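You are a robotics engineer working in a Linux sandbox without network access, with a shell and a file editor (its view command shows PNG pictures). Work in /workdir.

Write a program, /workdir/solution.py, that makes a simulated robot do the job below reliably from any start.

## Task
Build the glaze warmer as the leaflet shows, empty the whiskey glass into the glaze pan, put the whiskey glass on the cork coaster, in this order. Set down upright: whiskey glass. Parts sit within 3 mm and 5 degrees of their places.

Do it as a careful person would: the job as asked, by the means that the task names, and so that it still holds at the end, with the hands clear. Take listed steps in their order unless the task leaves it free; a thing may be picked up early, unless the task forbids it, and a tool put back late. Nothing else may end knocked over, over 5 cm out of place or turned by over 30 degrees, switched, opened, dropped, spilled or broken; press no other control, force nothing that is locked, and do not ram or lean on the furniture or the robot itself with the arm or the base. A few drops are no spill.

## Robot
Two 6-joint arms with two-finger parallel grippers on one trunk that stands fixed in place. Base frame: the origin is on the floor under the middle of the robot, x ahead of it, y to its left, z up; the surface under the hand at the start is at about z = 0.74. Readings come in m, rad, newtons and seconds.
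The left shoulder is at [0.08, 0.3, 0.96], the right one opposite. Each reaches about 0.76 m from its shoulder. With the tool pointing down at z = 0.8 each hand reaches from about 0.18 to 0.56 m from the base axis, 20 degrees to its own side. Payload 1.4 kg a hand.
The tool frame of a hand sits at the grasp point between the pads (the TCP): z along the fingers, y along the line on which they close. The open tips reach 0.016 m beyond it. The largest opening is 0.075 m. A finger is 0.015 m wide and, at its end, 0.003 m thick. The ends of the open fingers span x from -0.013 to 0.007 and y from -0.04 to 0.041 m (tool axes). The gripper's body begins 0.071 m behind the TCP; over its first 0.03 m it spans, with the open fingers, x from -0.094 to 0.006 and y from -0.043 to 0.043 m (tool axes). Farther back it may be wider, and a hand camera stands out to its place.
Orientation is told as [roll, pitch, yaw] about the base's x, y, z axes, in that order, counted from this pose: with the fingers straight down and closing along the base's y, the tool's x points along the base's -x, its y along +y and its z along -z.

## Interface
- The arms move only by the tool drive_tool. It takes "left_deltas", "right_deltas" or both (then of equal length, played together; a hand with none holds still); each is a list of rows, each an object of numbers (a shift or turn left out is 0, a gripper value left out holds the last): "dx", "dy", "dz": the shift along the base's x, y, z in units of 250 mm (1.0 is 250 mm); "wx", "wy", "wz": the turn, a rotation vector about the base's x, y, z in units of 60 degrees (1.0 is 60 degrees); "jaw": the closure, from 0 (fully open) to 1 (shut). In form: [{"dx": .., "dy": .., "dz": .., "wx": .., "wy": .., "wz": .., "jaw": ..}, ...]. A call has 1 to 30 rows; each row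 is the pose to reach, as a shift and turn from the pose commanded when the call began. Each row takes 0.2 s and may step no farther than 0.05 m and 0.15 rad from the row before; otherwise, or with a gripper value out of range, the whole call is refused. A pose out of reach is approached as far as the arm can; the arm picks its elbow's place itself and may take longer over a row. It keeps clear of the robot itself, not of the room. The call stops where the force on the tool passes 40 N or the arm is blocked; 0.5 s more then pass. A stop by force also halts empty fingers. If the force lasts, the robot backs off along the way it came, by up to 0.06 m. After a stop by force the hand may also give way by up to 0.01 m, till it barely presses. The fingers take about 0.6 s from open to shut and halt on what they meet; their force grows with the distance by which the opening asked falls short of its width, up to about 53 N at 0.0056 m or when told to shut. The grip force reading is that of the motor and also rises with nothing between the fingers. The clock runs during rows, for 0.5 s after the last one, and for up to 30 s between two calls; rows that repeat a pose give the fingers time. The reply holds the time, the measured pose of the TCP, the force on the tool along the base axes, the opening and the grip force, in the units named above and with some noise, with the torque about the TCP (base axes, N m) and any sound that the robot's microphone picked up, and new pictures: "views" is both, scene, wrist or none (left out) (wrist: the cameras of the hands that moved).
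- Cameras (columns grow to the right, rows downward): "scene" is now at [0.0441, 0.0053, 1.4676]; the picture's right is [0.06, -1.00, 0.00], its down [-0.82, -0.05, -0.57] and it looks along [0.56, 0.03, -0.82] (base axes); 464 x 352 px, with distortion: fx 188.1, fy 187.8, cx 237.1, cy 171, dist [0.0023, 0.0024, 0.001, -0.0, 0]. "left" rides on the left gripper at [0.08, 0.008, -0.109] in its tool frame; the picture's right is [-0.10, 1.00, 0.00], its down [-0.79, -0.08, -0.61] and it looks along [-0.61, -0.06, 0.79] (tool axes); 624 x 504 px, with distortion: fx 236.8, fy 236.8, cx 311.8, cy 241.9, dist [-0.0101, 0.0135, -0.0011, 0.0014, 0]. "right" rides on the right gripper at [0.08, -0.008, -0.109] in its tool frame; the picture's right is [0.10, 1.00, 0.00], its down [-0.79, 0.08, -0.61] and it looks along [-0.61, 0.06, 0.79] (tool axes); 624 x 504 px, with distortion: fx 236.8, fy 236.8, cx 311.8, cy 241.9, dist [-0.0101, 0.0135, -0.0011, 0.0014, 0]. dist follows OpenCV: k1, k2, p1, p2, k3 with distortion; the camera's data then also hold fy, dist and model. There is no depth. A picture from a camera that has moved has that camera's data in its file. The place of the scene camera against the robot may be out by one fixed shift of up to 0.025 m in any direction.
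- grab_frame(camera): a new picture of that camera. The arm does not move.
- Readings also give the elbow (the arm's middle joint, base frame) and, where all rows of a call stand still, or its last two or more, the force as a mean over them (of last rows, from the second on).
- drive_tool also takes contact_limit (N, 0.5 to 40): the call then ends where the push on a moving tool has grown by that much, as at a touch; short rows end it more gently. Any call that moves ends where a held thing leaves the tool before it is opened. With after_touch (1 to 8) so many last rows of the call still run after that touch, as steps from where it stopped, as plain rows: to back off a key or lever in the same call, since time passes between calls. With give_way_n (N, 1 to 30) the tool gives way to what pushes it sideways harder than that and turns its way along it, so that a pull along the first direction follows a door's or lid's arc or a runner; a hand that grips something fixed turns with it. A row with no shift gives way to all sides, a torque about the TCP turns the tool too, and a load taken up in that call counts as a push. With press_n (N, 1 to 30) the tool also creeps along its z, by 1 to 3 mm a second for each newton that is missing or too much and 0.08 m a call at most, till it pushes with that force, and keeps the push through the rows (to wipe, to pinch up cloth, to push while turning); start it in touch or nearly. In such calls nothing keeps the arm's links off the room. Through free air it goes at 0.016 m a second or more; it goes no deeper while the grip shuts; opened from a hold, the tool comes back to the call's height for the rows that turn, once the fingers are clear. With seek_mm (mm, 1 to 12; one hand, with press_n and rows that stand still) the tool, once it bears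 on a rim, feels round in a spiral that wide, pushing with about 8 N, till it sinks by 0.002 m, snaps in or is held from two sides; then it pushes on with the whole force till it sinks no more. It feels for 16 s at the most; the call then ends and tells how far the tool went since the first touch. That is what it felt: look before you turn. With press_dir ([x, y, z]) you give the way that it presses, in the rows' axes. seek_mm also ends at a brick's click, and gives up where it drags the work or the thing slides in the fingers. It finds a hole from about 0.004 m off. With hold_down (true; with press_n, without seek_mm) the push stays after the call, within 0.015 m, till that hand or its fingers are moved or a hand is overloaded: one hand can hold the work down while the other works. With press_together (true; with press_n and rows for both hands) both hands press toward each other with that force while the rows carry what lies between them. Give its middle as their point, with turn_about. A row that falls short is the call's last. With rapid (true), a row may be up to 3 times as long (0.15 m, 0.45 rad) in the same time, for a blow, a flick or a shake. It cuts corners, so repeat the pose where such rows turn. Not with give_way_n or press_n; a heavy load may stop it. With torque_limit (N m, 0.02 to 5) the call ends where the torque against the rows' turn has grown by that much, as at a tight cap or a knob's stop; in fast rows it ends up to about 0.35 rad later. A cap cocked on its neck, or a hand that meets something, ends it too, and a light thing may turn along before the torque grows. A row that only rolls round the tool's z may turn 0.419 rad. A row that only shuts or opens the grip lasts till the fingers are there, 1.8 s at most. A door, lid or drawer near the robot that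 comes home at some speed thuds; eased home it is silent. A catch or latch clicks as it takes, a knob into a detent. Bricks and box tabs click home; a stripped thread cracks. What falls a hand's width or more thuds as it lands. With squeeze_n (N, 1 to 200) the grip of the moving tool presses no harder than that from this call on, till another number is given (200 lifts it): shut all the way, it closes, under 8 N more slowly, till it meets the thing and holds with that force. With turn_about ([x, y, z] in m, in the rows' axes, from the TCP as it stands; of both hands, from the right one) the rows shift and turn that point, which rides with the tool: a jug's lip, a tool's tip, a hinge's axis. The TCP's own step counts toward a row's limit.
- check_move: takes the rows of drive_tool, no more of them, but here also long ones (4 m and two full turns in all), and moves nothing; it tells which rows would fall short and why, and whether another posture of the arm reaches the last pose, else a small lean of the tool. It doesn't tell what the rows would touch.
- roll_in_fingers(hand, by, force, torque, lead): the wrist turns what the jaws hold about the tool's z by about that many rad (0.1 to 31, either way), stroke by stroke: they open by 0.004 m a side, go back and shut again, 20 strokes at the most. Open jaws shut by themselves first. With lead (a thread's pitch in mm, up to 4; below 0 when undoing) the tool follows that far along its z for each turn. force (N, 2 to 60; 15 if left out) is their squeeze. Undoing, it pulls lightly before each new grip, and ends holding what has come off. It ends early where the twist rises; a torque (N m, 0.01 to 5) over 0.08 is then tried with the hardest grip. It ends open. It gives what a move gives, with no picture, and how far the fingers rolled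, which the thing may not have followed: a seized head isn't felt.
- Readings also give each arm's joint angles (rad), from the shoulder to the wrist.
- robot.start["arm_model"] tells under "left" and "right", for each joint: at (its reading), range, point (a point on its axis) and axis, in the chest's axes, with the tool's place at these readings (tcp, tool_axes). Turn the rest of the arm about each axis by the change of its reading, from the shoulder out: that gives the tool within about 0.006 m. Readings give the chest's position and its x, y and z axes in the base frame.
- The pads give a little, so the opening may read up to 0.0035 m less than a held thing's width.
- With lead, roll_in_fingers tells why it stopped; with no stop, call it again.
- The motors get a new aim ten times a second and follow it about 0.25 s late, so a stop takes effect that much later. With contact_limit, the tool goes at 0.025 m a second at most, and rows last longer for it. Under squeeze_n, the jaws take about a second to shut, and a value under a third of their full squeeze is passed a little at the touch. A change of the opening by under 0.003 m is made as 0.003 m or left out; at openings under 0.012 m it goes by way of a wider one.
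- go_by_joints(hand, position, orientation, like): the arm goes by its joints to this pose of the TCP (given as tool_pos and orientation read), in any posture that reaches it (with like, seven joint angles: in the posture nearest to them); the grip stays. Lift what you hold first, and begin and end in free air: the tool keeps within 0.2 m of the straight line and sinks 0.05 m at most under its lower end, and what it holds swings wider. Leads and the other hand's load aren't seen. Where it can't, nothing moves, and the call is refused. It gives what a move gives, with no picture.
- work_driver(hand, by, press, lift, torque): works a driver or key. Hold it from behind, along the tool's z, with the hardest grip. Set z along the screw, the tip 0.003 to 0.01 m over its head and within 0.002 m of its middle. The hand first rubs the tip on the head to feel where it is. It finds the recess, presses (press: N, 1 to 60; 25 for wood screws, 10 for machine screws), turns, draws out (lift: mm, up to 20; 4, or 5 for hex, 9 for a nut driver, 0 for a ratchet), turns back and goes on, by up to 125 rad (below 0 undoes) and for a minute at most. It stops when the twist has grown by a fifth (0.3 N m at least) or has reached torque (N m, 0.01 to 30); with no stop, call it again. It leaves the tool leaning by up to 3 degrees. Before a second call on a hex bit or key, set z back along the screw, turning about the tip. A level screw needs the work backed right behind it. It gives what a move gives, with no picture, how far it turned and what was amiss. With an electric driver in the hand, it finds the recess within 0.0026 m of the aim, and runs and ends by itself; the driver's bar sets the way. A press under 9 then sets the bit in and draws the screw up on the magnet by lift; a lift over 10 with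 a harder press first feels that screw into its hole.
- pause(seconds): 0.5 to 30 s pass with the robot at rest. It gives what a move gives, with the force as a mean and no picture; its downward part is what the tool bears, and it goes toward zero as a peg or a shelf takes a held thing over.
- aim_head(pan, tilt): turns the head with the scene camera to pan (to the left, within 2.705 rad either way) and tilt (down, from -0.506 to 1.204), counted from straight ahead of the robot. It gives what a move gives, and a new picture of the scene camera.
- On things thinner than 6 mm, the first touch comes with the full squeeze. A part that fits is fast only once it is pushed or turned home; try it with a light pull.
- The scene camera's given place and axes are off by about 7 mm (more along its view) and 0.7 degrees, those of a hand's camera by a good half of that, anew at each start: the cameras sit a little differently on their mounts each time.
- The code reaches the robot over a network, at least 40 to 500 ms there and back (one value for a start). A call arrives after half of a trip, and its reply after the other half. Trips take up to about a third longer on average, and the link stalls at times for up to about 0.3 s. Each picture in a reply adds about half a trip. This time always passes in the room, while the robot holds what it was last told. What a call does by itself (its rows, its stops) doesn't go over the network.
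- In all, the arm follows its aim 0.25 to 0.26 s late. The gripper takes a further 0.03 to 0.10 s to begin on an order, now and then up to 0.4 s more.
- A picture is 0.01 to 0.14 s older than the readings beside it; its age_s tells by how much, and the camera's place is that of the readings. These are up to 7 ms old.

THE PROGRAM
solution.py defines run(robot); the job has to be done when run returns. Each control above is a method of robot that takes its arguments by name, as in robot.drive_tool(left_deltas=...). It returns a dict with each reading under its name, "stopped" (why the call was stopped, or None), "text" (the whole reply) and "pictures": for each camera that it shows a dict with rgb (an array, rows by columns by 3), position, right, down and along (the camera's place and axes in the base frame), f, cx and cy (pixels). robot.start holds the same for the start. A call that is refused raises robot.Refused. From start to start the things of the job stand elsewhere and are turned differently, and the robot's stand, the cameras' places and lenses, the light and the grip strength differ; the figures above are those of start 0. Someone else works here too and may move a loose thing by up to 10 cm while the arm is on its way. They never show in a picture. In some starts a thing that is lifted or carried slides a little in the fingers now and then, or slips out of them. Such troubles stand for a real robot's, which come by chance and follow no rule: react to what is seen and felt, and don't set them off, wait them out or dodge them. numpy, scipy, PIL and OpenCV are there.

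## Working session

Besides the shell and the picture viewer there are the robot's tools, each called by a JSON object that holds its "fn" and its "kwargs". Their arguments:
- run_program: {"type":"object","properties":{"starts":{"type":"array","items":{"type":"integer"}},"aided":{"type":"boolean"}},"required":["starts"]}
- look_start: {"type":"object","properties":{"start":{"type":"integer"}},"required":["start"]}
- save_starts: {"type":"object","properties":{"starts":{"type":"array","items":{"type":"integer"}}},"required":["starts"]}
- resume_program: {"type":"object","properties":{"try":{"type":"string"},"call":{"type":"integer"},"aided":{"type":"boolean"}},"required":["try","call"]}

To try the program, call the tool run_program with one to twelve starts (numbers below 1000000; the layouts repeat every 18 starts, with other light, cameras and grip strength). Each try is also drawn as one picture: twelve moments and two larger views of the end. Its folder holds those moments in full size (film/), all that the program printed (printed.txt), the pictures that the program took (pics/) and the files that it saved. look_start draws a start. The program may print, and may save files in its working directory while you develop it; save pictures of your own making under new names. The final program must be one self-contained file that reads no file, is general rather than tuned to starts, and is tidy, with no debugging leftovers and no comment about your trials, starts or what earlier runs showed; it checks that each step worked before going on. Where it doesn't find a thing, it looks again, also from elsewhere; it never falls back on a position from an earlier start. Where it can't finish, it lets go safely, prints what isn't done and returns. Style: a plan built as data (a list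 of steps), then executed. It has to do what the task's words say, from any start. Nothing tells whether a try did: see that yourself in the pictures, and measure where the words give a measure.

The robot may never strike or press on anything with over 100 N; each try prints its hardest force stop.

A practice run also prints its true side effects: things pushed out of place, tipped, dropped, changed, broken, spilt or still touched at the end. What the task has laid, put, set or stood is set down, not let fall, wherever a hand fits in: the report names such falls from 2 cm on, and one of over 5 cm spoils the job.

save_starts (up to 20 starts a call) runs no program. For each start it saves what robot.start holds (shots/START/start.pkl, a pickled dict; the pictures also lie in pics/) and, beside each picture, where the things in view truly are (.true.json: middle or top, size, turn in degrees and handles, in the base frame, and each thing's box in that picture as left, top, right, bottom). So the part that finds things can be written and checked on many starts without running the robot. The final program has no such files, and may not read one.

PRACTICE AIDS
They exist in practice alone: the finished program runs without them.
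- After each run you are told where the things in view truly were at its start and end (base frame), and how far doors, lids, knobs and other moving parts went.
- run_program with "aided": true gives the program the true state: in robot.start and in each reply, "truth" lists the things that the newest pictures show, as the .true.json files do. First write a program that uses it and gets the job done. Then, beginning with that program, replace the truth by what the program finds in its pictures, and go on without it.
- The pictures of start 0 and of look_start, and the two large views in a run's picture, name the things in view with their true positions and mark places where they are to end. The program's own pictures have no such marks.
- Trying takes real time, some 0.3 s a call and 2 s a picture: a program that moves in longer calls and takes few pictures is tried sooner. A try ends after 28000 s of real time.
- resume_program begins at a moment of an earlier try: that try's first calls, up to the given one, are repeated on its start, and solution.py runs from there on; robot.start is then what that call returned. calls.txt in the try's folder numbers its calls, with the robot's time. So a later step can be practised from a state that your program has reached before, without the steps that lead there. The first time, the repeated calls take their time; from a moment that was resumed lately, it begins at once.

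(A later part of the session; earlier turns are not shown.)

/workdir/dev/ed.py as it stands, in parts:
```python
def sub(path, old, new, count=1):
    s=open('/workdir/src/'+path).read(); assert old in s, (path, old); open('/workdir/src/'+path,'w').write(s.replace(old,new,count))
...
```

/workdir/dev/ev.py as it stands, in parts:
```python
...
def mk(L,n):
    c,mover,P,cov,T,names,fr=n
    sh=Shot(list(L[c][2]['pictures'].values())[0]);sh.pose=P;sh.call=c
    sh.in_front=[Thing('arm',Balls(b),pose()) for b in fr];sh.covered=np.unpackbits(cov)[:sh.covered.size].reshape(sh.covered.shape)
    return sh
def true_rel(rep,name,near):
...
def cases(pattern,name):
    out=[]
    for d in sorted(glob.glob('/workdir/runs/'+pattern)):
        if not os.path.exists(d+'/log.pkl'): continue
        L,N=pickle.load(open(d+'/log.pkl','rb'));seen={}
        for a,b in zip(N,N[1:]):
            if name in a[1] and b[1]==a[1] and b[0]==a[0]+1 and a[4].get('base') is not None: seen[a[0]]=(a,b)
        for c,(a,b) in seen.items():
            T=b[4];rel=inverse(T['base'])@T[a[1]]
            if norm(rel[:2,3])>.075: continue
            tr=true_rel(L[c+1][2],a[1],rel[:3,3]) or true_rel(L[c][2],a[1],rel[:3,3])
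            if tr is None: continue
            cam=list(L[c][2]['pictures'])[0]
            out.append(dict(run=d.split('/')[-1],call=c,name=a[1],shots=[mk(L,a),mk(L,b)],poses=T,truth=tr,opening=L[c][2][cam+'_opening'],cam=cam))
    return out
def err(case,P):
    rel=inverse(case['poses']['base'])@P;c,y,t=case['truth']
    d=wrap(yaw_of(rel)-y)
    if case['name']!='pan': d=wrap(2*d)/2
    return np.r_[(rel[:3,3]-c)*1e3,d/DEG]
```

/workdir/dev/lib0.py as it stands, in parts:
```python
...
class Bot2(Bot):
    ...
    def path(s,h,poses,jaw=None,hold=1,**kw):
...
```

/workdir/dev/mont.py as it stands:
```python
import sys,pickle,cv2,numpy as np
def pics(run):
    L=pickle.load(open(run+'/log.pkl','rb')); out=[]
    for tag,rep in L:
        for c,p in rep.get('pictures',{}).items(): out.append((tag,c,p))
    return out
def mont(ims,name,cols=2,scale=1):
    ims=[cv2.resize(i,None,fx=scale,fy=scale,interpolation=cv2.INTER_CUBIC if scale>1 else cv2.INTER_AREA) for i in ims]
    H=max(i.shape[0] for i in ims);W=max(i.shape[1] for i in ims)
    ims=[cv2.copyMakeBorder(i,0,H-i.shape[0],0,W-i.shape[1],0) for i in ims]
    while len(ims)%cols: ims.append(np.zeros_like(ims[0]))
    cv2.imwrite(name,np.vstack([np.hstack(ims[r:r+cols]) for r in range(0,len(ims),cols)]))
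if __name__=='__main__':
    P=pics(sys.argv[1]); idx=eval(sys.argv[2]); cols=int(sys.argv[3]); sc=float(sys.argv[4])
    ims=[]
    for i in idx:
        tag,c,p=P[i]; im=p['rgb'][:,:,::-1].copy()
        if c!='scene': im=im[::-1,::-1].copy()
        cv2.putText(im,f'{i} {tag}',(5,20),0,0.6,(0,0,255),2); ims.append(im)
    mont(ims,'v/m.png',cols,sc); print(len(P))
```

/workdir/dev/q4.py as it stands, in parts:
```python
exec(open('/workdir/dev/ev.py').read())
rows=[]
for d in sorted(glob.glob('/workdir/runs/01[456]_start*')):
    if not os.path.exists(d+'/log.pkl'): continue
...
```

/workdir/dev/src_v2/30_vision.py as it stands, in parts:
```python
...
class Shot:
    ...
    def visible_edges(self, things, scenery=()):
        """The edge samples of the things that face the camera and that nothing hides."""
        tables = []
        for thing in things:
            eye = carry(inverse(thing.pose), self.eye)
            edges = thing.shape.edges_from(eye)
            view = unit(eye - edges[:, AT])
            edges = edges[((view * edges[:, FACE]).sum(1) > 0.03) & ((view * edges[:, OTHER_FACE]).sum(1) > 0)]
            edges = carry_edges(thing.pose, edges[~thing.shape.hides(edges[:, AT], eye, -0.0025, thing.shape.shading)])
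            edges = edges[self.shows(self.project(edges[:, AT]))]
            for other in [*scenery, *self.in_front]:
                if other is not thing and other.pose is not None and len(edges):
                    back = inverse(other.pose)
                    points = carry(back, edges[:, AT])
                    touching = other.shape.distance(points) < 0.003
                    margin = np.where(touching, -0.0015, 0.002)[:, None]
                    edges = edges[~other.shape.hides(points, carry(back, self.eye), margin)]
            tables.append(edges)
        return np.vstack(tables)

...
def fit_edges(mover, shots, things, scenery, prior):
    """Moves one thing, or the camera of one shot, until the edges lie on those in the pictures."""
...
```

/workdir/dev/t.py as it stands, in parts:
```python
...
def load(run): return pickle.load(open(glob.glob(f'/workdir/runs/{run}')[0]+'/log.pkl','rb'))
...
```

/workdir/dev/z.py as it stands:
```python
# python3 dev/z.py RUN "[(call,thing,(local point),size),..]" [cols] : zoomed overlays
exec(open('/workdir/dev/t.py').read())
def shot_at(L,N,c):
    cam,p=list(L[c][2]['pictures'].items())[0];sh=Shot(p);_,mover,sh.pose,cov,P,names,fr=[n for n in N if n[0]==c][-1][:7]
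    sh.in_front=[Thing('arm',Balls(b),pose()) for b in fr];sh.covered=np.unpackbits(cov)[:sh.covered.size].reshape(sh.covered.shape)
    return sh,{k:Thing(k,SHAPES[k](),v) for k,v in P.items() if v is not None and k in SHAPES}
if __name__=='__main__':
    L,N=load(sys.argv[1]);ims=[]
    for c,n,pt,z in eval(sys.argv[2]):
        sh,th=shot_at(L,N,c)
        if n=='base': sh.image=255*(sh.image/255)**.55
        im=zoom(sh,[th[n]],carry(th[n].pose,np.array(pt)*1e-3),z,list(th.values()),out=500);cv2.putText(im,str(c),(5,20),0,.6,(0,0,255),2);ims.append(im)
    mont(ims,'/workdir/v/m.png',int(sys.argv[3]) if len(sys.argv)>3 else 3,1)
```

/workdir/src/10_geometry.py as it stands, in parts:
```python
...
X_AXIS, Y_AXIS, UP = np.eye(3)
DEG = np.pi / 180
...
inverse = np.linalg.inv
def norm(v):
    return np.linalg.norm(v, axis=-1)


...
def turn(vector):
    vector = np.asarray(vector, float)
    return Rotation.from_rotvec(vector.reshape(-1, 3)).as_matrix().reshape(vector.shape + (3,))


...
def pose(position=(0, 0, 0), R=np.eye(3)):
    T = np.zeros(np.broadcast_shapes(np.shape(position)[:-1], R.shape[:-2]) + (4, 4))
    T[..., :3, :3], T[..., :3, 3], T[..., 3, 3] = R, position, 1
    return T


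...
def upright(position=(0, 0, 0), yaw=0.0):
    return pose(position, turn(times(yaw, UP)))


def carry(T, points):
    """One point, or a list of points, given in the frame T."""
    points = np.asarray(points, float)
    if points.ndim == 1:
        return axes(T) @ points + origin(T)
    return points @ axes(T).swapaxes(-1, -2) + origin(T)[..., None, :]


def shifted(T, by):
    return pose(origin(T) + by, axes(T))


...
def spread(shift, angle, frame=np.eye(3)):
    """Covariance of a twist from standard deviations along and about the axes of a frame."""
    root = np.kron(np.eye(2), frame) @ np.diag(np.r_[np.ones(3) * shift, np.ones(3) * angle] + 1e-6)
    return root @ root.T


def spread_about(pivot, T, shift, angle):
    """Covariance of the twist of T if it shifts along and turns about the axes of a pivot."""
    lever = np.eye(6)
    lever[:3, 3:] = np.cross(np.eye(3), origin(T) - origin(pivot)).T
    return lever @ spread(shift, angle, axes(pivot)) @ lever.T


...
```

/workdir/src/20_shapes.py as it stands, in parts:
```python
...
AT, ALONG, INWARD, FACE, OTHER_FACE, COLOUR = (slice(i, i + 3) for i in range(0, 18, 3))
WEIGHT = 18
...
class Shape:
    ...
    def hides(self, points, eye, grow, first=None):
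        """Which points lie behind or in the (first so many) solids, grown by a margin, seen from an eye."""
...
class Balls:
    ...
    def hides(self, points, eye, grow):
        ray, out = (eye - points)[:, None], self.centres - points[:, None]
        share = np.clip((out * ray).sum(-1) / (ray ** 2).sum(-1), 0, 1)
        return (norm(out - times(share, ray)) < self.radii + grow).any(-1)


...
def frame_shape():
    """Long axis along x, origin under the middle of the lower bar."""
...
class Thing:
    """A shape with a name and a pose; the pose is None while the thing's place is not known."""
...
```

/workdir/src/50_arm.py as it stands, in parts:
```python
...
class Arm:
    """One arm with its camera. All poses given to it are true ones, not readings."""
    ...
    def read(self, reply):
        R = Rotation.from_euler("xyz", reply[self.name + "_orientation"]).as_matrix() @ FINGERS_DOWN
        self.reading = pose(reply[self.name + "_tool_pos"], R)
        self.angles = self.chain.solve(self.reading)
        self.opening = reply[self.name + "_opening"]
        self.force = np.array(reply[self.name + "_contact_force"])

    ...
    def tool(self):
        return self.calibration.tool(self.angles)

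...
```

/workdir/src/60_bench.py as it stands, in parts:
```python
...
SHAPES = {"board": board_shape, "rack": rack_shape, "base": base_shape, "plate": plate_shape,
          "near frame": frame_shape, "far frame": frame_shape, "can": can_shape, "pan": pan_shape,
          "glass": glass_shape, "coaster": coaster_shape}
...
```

```bash
cd /workdir && export OMP_NUM_THREADS=1 OPENBLAS_NUM_THREADS=1; sed -i 's/\.0455/.0443/g' dev/ev.py dev/stat.py dev/t.py; python3 dev/stat.py 01; awk -F'[][]' '$2>=88 && $2<=132' runs/016_start7/dbg.txt | grep -E "TROUBLE|search|truth|====|--|fingers|measured" | cut -c1-170; for r in 16 3; do grep -E "TROUBLE|search|truth|fingers" runs/016_start$r/dbg.txt | grep -A6 TROUBLE | cut -c1-170; done
```

```text
010_start4 can 215.5/-6/-0/0 frame+1 - frame-1 - plate 185.3/-63/0/0 pan 185.3/-83/45/0 glass 107.7/37/0
011_start4 can 1.0/0/-0/0 frame+1 1.0/0/0/0 frame-1 0.0/0/0/0 plate 1.0/-0/0/0 pan 146.2/-83/47/0 glass 107.7/37/0
012_start13 can 233.3/-6/0/0 frame+1 - frame-1 - plate 185.3/-63/0/0 pan 185.3/-83/45/0 glass 108.3/37/0
012_start5 can 135.8/-6/-0/0 frame+1 - frame-1 - plate 185.3/-63/0/0 pan 185.3/-83/45/0 glass 156.3/37/0
014_start1 can 1.4/0/0/0 frame+1 1.0/0/0/0 frame-1 0.0/0/0/0 plate 1.0/-0/0/0 pan 1.4/-0/1/0 glass 606.8/182/3
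014_start11 can 0.0/0/-0/0 frame+1 0.0/0/0/0 frame-1 0.0/0/0/0 plate 1.0/-0/0/0 pan 2.1/-0/0/0 glass 630.8/181/2
014_start5 can 1.4/0/-0/0 frame+1 1.0/0/0/0 frame-1 1.0/0/1/0 plate 1.0/-0/0/0 pan 2.1/-0/0/0 glass 712.3/186/2
014_start6 can 1.0/0/0/0 frame+1 1.0/0/0/0 frame-1 0.0/0/-1/0 plate 1.0/-0/0/0 pan 2.6/-0/0/0 glass 278.7/180/2
015_start0 can 1.0/0/0/0 frame+1 0.0/0/0/0 frame-1 0.0/0/1/0 plate 0.0/-0/0/0 pan 0.7/-0/0/0 glass 1.4/43/0
015_start10 can 0.0/0/0/0 frame+1 0.0/0/0/0 frame-1 0.0/0/0/0 plate 0.0/-0/-1/0 pan 1.0/-0/-1/0 glass 2.2/43/0
015_start16 can 1.0/0/-0/0 frame+1 - frame-1 - plate 185.3/-63/0/0 pan 281.0/-93/-30/15 glass 132.2/37/0
015_start9 can 0.0/0/-0/0 frame+1 1.0/0/0/0 frame-1 0.0/0/0/0 plate 1.0/-0/0/0 pan 0.7/-0/0/0 glass 1.4/43/0
016_start16 can 0.0/0/-0/0 frame+1 0.0/0/1/0 frame-1 1.0/0/1/0 plate 0.0/-0/0/0 pan 1.5/-0/-1/0 glass 3.2/43/0
016_start2 can 1.0/0/-0/0 frame+1 2.2/8/1/1 frame-1 - plate 185.2/-63/0/0 pan 185.2/-83/45/0 glass 121.2/37/0
016_start3 can 1.4/0/-0/0 frame+1 1.0/0/0/0 frame-1 0.0/0/0/0 plate 1.0/-0/0/0 pan 2.2/-0/3/0 glass 2.2/43/0
016_start7 can 1.4/0/0/0 frame+1 0.0/0/0/0 frame-1 0.0/0/0/0 plate 1.4/-0/0/0 pan 0.8/-0/0/0 glass 1.0/43/0
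[88] fingers right 0.0077 56.3 [ 0.3 -0.2  0.2]
[91] measured 
[91] -- seat near frame right grip z-lean 30
[92] TROUBLE the right hand was stopped: stopped in row 7 (right hand): the held thing left the tool; the commanded pose is now the measured one
[93] fingers right 0.0301 0.0 [ 0.5  0.5 -0.2]
[98] search near frame None
[98]    truth side frame [0.348, -0.265, 0.797] 0.0 17 [0.757, 0.836]
[98]    truth side frame [0.553, -0.025, 0.8] -90.0 0 [0.76, 0.84]
[110] search near frame None
[110]    truth side frame [0.348, -0.265, 0.797] 0.0 17 [0.757, 0.836]
[110]    truth side frame [0.553, -0.025, 0.8] -90.0 0 [0.76, 0.84]
[117] search near frame (array([ 0.3629, -0.2415,  0.7674]), 89, 16)
[117]    truth side frame [0.348, -0.265, 0.797] 0.0 17 [0.757, 0.836]
[117]    truth side frame [0.553, -0.025, 0.8] -90.0 0 [0.76, 0.84]
[122] fingers right 0.0301 0.0 [ 0.3 -0.8 -0.4]
[127] fingers right 0.0077 56.5 [0.8 0.5 0.8]
[130] measured 
[130] -- seat near frame right grip z-lean 33
[128] TROUBLE the right hand was stopped: stopped in row 12 (right hand): the held thing left the tool; the commanded pose is now the measured one
[129] fingers right 0.0597 0.1 [-0.5  0.4  0. ]
[134] search plate (array([ 0.5447, -0.2312,  0.7674]), 0, 0)
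[134]    truth top plate [0.554, -0.224, 0.774] -91.0 0 [0.768, 0.781]
[138] fingers right 0.0597 0.0 [-0.2  0.3  0.7]
[143] fingers right 0.0368 60.2 [-0.8  0.5 -0.8]
[162] fingers right 0.0597 0.1 [-0.8  1.   0.1]
[98] TROUBLE the right hand was stopped: stopped in row 9 (right hand): the held thing left the tool; the commanded pose is now the measured one
[99] fingers right 0.0300 0.1 [-0.1  0.2 -0.1]
[104] search near frame (array([ 0.3482, -0.2054,  0.7663]), 89, 0)
[104]    truth side frame [0.359, -0.214, 0.797] 0.0 0 [0.757, 0.837]
[104]    truth side frame [0.551, 0.025, 0.8] -90.0 0 [0.76, 0.84]
[108] fingers right 0.0300 0.2 [-0.1  0.4  0.1]
[113] fingers right 0.0078 56.0 [-0.4  0.3 -0.5]
```

View /workdir/runs/016_start7/film.png

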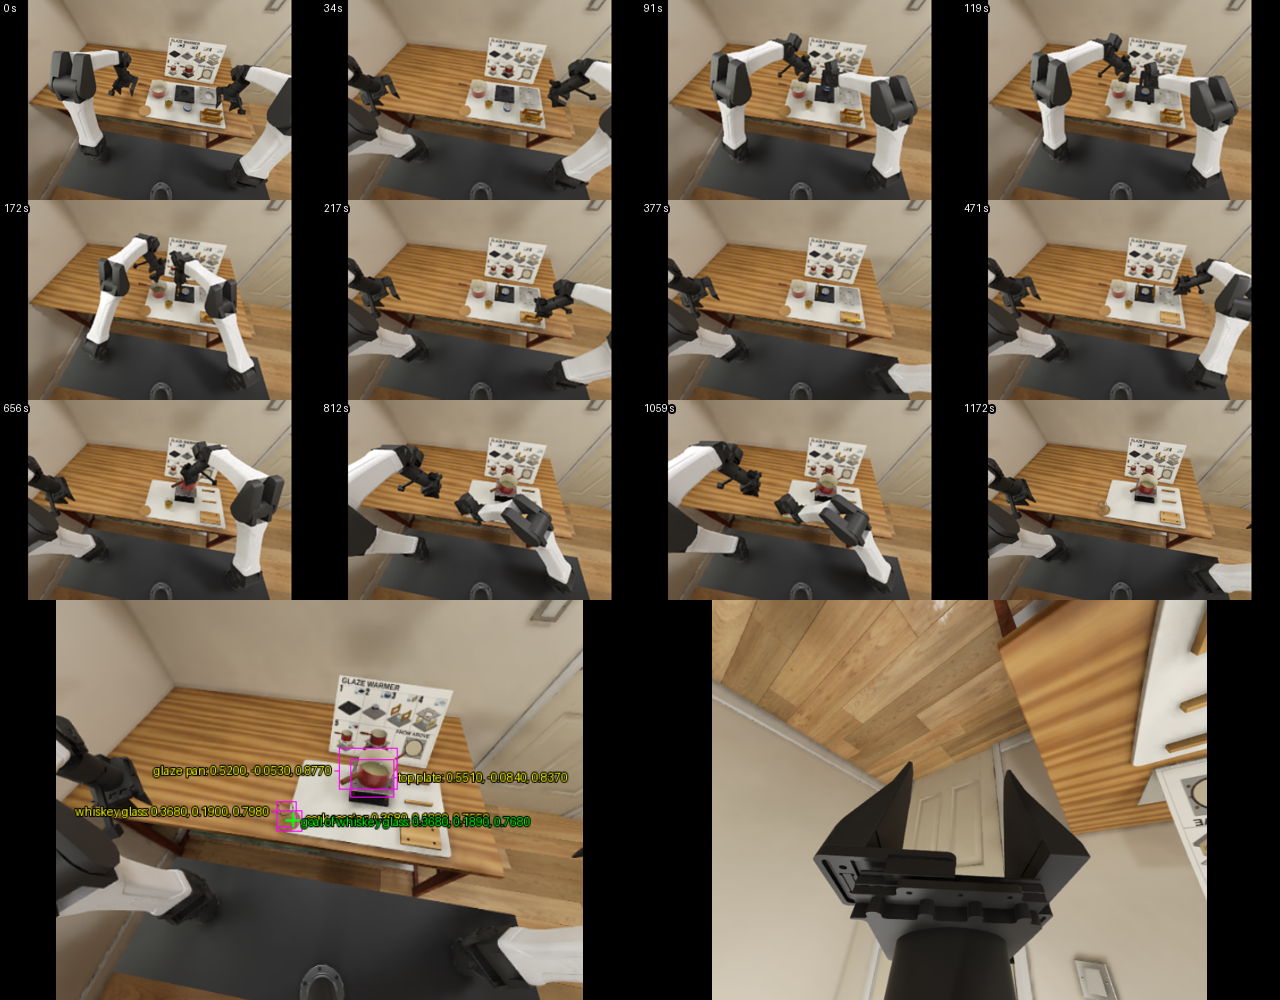

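```bash
cd /workdir && export OMP_NUM_THREADS=1 OPENBLAS_NUM_THREADS=1; cat > dev/q5.py <<'E'
exec(open('/workdir/dev/ev.py').read())
src=open('/workdir/src/30_vision.py').read()
res={}
for d in sorted(glob.glob('/workdir/runs/01[456]_start*')):
    if not os.path.exists(d+'/log.pkl'): continue
    L,N=pickle.load(open(d+'/log.pkl','rb'))
    rob=types.SimpleNamespace(start=L[0][2]);arms={n:Arm(rob,n) for n in('left','right')};done=set();line_=[]
    for n in N:
        c,mover,P,cov,T,names,fr=n
        if 'frame' in mover and mover not in done:
            cam=list(L[c][2]['pictures'])[0];tool=P@inverse(arms[cam].lens.pose);G=inverse(tool)@T[mover]
            if abs(L[c][2][cam+'_opening']-.0078)<.003 and abs(G[1,1])>.99:
                done.add(mover);y=G[:3,1]*np.sign(G[1,1]);mid=carry(G,UP*.051)
                G0=pose(R=turn(np.cross(y,Y_AXIS)))@G;G0=shifted(G0,Y_AXIS*(-.0004-carry(G0,UP*.051)[1]))
                for th in ('0.03','0.1'):
                    exec(src.replace('> 0.03) &','> %s) &'%th))
                    sh=mk(L,n);t=Thing(mover,frame_shape(),tool@G0);sc=[Thing(k,SHAPES[k](),v) for k,v in T.items() if v is not None and k in SHAPES and k!=mover]
                    f=fit_edges(t,[sh],[t],sc,spread_about(tool,t.pose,np.array([2,1,2])/1e3,np.array([.8,2,.8])*DEG))
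                    G=inverse(tool)@t.pose;y=G[:3,1]*np.sign(G[1,1]);mid=carry(G,UP*.051)
                    line_.append('%s: %.1f %.1f %.1f (%.2f of %.0f)'%(th,y[2]/DEG,-y[0]/DEG,mid[1]*1e3,f.share,f.in_view))
    print(d[-11:],' | '.join(line_))
E
python3 dev/q5.py
cat > dev/q6.py <<'E'
exec(open('/workdir/dev/ev.py').read())
for d in sorted(glob.glob('/workdir/runs/01[456]_start*')):
    if not os.path.exists(d+'/log.pkl'): continue
    L,N=pickle.load(open(d+'/log.pkl','rb'))
    last=[n for n in N if n[1]=='pan' and n[4]['pan'][2,3]>.83 and len(n[5])==1 and abs(n[4]['pan'][2,3]-.835)<.003 and L[n[0]][2][list(L[n[0]][2]['pictures'])[0]+'_opening']<.035]
    if not last: continue
    c0=last[-1][0];nxt=[n for n in N if n[0]>c0 and n[1]=='camera']
    if not nxt: continue
    n=[m for m in nxt if m[0]==nxt[0][0]][-1];n=[m for m in N if m[0]==n[0]][-1];T=n[4];sh=mk(L,n)
    sc={k:Thing(k,SHAPES[k](),v) for k,v in T.items() if v is not None and k in SHAPES};t=sc['pan']
    f=fit_edges(t,[sh],[t],list(sc.values()),spread([.002,.002,.001],[.5*DEG,.5*DEG,2*DEG]))
    tr=true_rel(L[n[0]][2],'pan',np.zeros(3))
    if tr: print(d[-11:],n[0],'%.2f of %.0f'%(f.share,f.in_view),'true',np.round(tr[0][:2]*1e3,1),round(tr[1]/DEG),'top view err',np.round(err(dict(poses=T,truth=tr,name='pan'),t.pose),1),'close err',np.round(err(dict(poses=last[-1][4],truth=tr,name='pan'),last[-1][4]['pan']),1))
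E
python3 dev/q6.py
```

```text
/014_start1 0.03: -0.1 0.2 -0.3 (0.79 of 20) | 0.1: -0.1 0.2 -0.3 (0.79 of 20) | 0.03: -0.0 0.3 -0.5 (0.86 of 19) | 0.1: -0.0 0.3 -0.5 (0.86 of 19)
014_start11 0.03: -0.4 -0.1 -0.2 (0.61 of 46) | 0.1: -0.2 -0.1 -0.2 (0.70 of 20) | 0.03: -0.0 -0.3 -0.2 (0.66 of 50) | 0.1: -0.1 -0.1 -0.3 (0.76 of 20)
/014_start5 0.03: 0.2 -0.0 -0.4 (0.87 of 18) | 0.1: 0.2 -0.0 -0.4 (0.87 of 18) | 0.03: -0.0 0.3 -0.7 (0.76 of 18) | 0.1: -0.0 0.3 -0.7 (0.76 of 18)
/014_start6 0.03: -0.2 0.2 -0.6 (0.81 of 18) | 0.1: -0.2 0.2 -0.6 (0.81 of 18) | 0.03: -0.0 0.1 -0.5 (0.62 of 19) | 0.1: -0.0 0.1 -0.5 (0.60 of 19)
/015_start0 0.03: 0.2 0.3 0.2 (0.80 of 25) | 0.1: 0.3 0.3 0.3 (0.79 of 21) | 0.03: -0.5 0.2 -0.5 (0.49 of 48) | 0.1: -0.5 0.2 -0.5 (0.49 of 48)
015_start10 0.03: 0.4 0.4 0.8 (0.50 of 48) | 0.1: 0.4 0.5 0.7 (0.60 of 20) | 0.03: 0.2 -0.1 -0.1 (0.72 of 31) | 0.1: 0.2 -0.1 -0.1 (0.93 of 17)
015_start16 
/015_start9 0.03: 0.1 -0.3 -0.5 (0.56 of 34) | 0.1: 0.0 -0.3 -0.4 (0.73 of 20) | 0.03: -0.0 -0.0 -0.3 (0.61 of 38) | 0.1: -0.1 -0.1 -0.2 (0.75 of 20)
016_start16 0.03: 0.3 0.8 -0.8 (0.84 of 43) | 0.1: 0.3 0.8 -0.8 (0.84 of 43) | 0.03: 0.3 0.5 -0.5 (0.86 of 42) | 0.1: 0.3 0.5 -0.5 (0.86 of 42)
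/016_start2 0.03: 1.7 0.6 -1.7 (0.84 of 36) | 0.1: 1.7 0.6 -1.7 (0.84 of 36)
/016_start3 0.03: -0.3 0.4 -0.2 (0.56 of 34) | 0.1: -0.4 0.4 -0.2 (0.71 of 18) | 0.03: -0.0 0.1 -0.3 (0.65 of 34) | 0.1: -0.1 0.1 -0.3 (0.70 of 22)
/016_start7 0.03: -0.5 -0.0 -0.5 (0.60 of 21) | 0.1: -0.4 -0.0 -0.5 (0.59 of 18) | 0.03: -0.3 0.0 -0.5 (0.73 of 24) | 0.1: -0.4 0.1 -0.5 (0.72 of 20)
/014_start1 170 0.81 of 122 true [ 0.9 -0.8] 136 top view err [ 0.  -1.6 -0.1 -1.3] close err [-1.3  1.1  0.   0.5]
014_start11 191 0.77 of 103 true [-1.7 -1.3] 135 top view err [1.4 0.8 0.9 0. ] close err [0.6 1.3 1.3 0.1]
/014_start5 188 0.85 of 93 true [-1.7 -1.3] 135 top view err [0.5 1.8 0.2 0.8] close err [0.4 1.5 0.5 0.5]
/014_start6 174 0.86 of 132 true [0.3 2.7] 135 top view err [-0.2 -0.2 -0.1  0.1] close err [-0.8 -0.9  0.5 -0.3]
/015_start0 234 0.86 of 132 true [-1.7 -0.3] 135 top view err [ 0.   1.  -0.3 -0. ] close err [ 0.2  0.1  0.3 -0.4]
015_start10 225 0.85 of 100 true [-1.2 -0.9] 134 top view err [0.8 1.6 0.  0.6] close err [ 0.4  1.6 -0.3  0.6]
/015_start9 209 0.85 of 81 true [-0.7 -0.3] 135 top view err [ 1.6 -0.1 -0.3  0.4] close err [-1.1  0.5  0.7 -0.4]
016_start16 197 0.88 of 94 true [-1.2 -0.9] 134 top view err [ 1.5  1.1 -0.3  0.4] close err [ 0.8  0.4 -0.3  0.5]
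/016_start3 198 0.95 of 68 true [-0.1  2.4] 138 top view err [ 1.  -0.5  0.7 -1.2] close err [-0.4 -1.2  1.5 -2.2]
/016_start7 253 0.72 of 87 true [-0.7  0.7] 135 top view err [ 1.7 -0.7 -0.3 -0. ] close err [-0.3 -0.5  0.4 -0.2]
```

```bash
cd /workdir && export OMP_NUM_THREADS=1 OPENBLAS_NUM_THREADS=1; python3 dev/z.py 016_start2 "[(56,'far frame',(-30,0,30),.11),(61,'far frame',(-30,0,30),.11),(70,'far frame',(-30,0,30),.11)]"; cat > dev/q6.py <<'E'
exec(open('/workdir/dev/ev.py').read())
A=[]
for d in sorted(glob.glob('/workdir/runs/01[456]_start*')):
    if not os.path.exists(d+'/log.pkl'): continue
    L,N=pickle.load(open(d+'/log.pkl','rb'))
    last=[n for n in N if n[1]=='pan' and n[4]['pan'][2,3]>.83 and len(n[5])==1 and abs(n[4]['pan'][2,3]-.835)<.003 and L[n[0]][2][list(L[n[0]][2]['pictures'])[0]+'_opening']<.035]
    if not last: continue
    c0=last[-1][0];nxt=[n for n in N if n[0]>c0 and n[1]=='camera']
    if not nxt: continue
    row=[]
    for c in (c0,c0+1,nxt[0][0] if nxt[0][0]>c0+1 else [n for n in nxt if n[0]>c0+1][0][0]):
        ns=[m for m in N if m[0]==c]
        if not ns: row.append([np.nan]*4);continue
        n=ns[-1];T=n[4];sh=mk(L,n)
        sc={k:Thing(k,SHAPES[k](),v) for k,v in T.items() if v is not None and k in SHAPES};t=sc['pan'];p=sc['plate']
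        t.pose=T['base']@upright((0,0,.083),135*DEG)
        f=fit_edges(t,[sh],[t],list(sc.values()),spread([.002,.002,.0005],[.3*DEG,.3*DEG,2*DEG]))
        g=fit_edges(p,[sh],[p],list(sc.values()),spread([.002,.002,.0005],[.3*DEG,.3*DEG,1*DEG]))
        tr=true_rel(L[c][2],'pan',np.zeros(3));tp=true_rel(L[c][2],'plate',np.zeros(3))
        if not tr or not tp: row.append([np.nan]*4);continue
        e=err(dict(poses=T,truth=tr,name='pan'),t.pose);ep=err(dict(poses=T,truth=tp,name='plate'),p.pose)
        row.append([*e[:2],*(e-ep)[:2]])
    A.append(row);print(d[-11:],np.round(row,1).tolist())
print(np.sqrt(np.nanmean(np.array(A)**2,0)))
E
python3 dev/q6.py
```

```text
/014_start1 [[-1.1, 1.0, -1.2, 1.0], [-0.2, -1.5, 0.1, -0.8], [0.7, 0.2, 0.8, 0.0]]
014_start11 [[0.6, 1.5, 0.6, 0.5], [2.3, 1.4, 1.6, 0.8], [1.5, -0.5, 1.5, -0.8]]
/014_start5 [[0.5, 1.5, -0.5, 1.5], [0.7, 1.5, 0.5, 1.2], [1.6, 0.7, 1.4, 0.7]]
/014_start6 [[-1.0, -0.8, -0.9, -0.5], [-0.2, -0.6, -0.7, -0.4], [0.3, -1.1, -0.2, -0.8]]
/015_start0 [[0.4, 0.1, 0.4, 0.1], [-0.2, 0.8, 0.4, 0.8], [1.5, 0.6, 1.3, -0.1]]
015_start10 [[0.7, 1.2, 1.0, -0.5], [0.6, 1.0, 1.7, 0.6], [1.7, -0.5, 1.4, -0.4]]
/015_start9 [[-0.1, -0.6, -0.5, -0.4], [nan, nan, nan, nan], [1.2, 0.0, 0.9, 0.1]]
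016_start16 [[0.9, 0.2, 0.5, -0.7], [1.5, 0.5, 1.0, 0.5], [2.4, 0.0, 1.7, -0.2]]
/016_start3 [[-0.6, 0.3, 0.6, -1.6], [0.8, -0.1, 0.8, -0.1], [-0.0, 2.5, 1.0, 2.5]]
/016_start7 [[-0.6, -2.6, 0.1, -1.8], [nan, nan, nan, nan], [1.4, -0.6, 0.9, 0.2]]
[[0.6911 1.2285 0.6971 1.0234]
 [1.0753 1.0326 1.0005 0.7159]
 [1.3875 0.9472 1.191  0.9014]]
```

View /workdir/v/m.png

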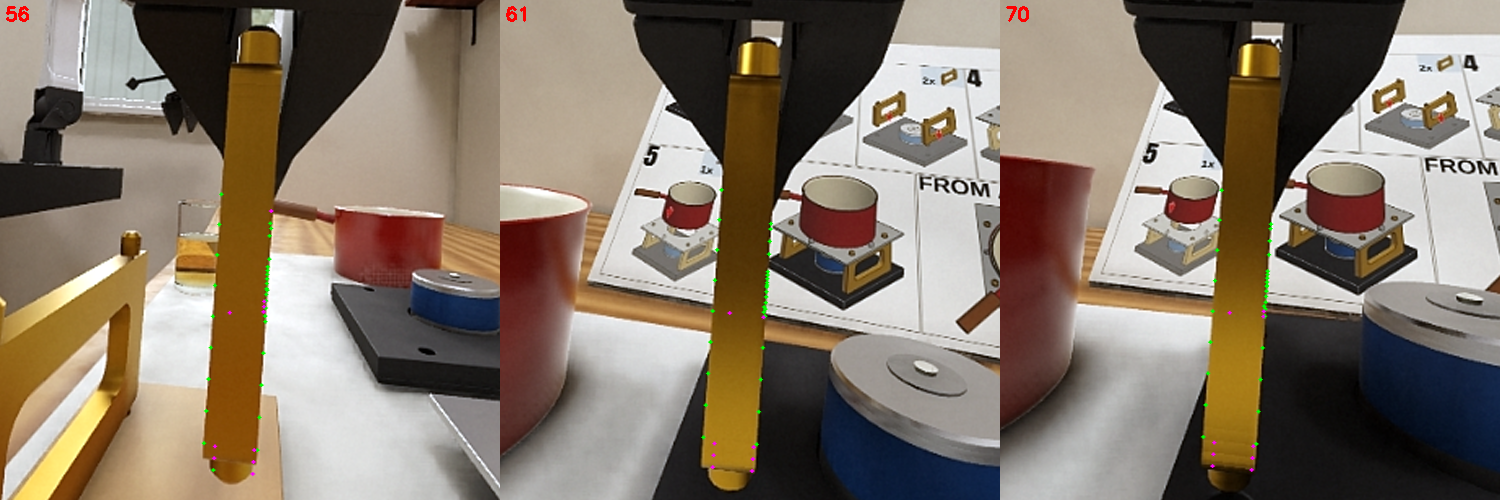

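```bash
cd /workdir && export OMP_NUM_THREADS=1 OPENBLAS_NUM_THREADS=1; cat dev/ed.py; sed -n 1,30p src/10_geometry.py; cp -r src dev/src_v3; cat > /tmp/e1.py <<'E'
exec(open('/workdir/dev/ed.py').read())
sub('30_vision.py','''            edges = edges[((view * edges[:, FACE]).sum(1) > 0.03) & ((view * edges[:, OTHER_FACE]).sum(1) > 0)]
''','''            edges[:, WEIGHT] *= np.minimum(norm(np.cross(view, edges[:, ALONG])) / 0.55, 1) ** 3
            edges = edges[((view * edges[:, FACE]).sum(1) > 0.08) & ((view * edges[:, OTHER_FACE]).sum(1) > 0)]
''')
sub('30_vision.py','''"""The edge samples of the things that face the camera and that nothing hides."""''','''"""The things' edge samples that face the camera and that nothing hides; foreshortened ones count less."""''')
E
python3 /tmp/e1.py; sed -i "s/for th in ('0.03','0.1'):/for th in (.8,.3):/; s/exec(src.replace.*/pass/; s/np.array(\[.8,2,.8\])/np.array([th,2,th])/" dev/q5.py; python3 dev/q5.py
```

```text
def sub(path, old, new, count=1):
    s=open('/workdir/src/'+path).read(); assert old in s, (path, old); open('/workdir/src/'+path,'w').write(s.replace(old,new,count))
def between(path, a, b, new):
    s=open('/workdir/src/'+path).read(); i=s.index(a); j=s.index(b,i) if b else len(s); open('/workdir/src/'+path,'w').write(s[:i]+new+s[j:])
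"""Builds the glaze warmer, empties the whiskey glass into its pan and sets the glass on the coaster.

Every part has a small 3D model whose edges are fitted to the pictures. The board and the parts on
it calibrate each arm as it works; a part in the hand is measured against the warmer and steered
into its place. Lengths are in metres, poses are 4 x 4 matrices in the base frame, or stacks of them.
"""
import itertools
from collections import namedtuple

import cv2
import numpy as np
from scipy.spatial.transform import Rotation

# ------------------------------------------------------------------------------------------ poses

X_AXIS, Y_AXIS, UP = np.eye(3)
DEG = np.pi / 180
FINGERS_DOWN = np.diag([-1.0, 1.0, -1.0])
inverse = np.linalg.inv


def norm(v):
    return np.linalg.norm(v, axis=-1)


def unit(v):
    v = np.asarray(v, float)
    return v / (norm(v)[..., None] + 1e-12)


/014_start1 0.8: -0.1 0.2 -0.3 (0.79 of 20) | 0.3: -0.0 0.1 -0.3 (0.79 of 20) | 0.8: -0.0 0.3 -0.5 (0.86 of 19) | 0.3: -0.0 0.1 -0.3 (0.86 of 18)
014_start11 0.8: -0.2 -0.1 -0.2 (0.70 of 20) | 0.3: -0.0 -0.0 -0.4 (0.68 of 20) | 0.8: -0.1 -0.1 -0.3 (0.76 of 20) | 0.3: -0.0 -0.0 -0.3 (0.70 of 20)
/014_start5 0.8: 0.2 -0.0 -0.4 (0.87 of 18) | 0.3: 0.1 -0.0 -0.4 (0.83 of 18) | 0.8: -0.0 0.3 -0.7 (0.76 of 18) | 0.3: -0.0 0.1 -0.4 (0.72 of 18)
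/014_start6 0.8: -0.2 0.2 -0.6 (0.81 of 18) | 0.3: -0.1 0.0 -0.6 (0.81 of 18) | 0.8: -0.0 0.1 -0.5 (0.60 of 19) | 0.3: -0.0 0.0 -0.5 (0.62 of 19)
/015_start0 0.8: 0.3 0.3 0.3 (0.79 of 21) | 0.3: 0.1 0.1 0.4 (0.80 of 20) | 0.8: -0.5 0.2 -0.5 (0.48 of 50) | 0.3: -0.2 0.1 -0.4 (0.48 of 49)
015_start10 0.8: 0.4 0.5 0.7 (0.63 of 19) | 0.3: 0.1 0.2 1.0 (0.62 of 20) | 0.8: 0.2 -0.1 -0.1 (0.93 of 17) | 0.3: 0.1 -0.1 -0.1 (0.93 of 17)
015_start16 
/015_start9 0.8: 0.0 -0.3 -0.4 (0.73 of 20) | 0.3: 0.0 -0.1 -0.6 (0.72 of 20) | 0.8: -0.1 -0.1 -0.2 (0.75 of 20) | 0.3: -0.0 -0.0 -0.2 (0.75 of 20)
016_start16 0.8: 0.3 0.8 -0.8 (0.85 of 41) | 0.3: -0.0 0.2 -0.1 (0.69 of 41) | 0.8: 0.3 0.5 -0.5 (0.86 of 42) | 0.3: 0.2 0.3 -0.2 (0.82 of 41)
/016_start2 0.8: 0.3 -0.2 -0.2 (0.64 of 26) | 0.3: 0.1 -0.1 -0.2 (0.63 of 26)
/016_start3 0.8: -0.4 0.4 -0.2 (0.71 of 18) | 0.3: -0.1 0.1 -0.2 (0.64 of 18) | 0.8: -0.1 0.1 -0.3 (0.70 of 21) | 0.3: -0.0 0.0 -0.3 (0.70 of 21)
/016_start7 0.8: -0.4 -0.0 -0.5 (0.59 of 18) | 0.3: -0.1 -0.0 -0.5 (0.47 of 21) | 0.8: -0.4 0.1 -0.5 (0.72 of 20) | 0.3: -0.1 -0.0 -0.5 (0.69 of 21)
```

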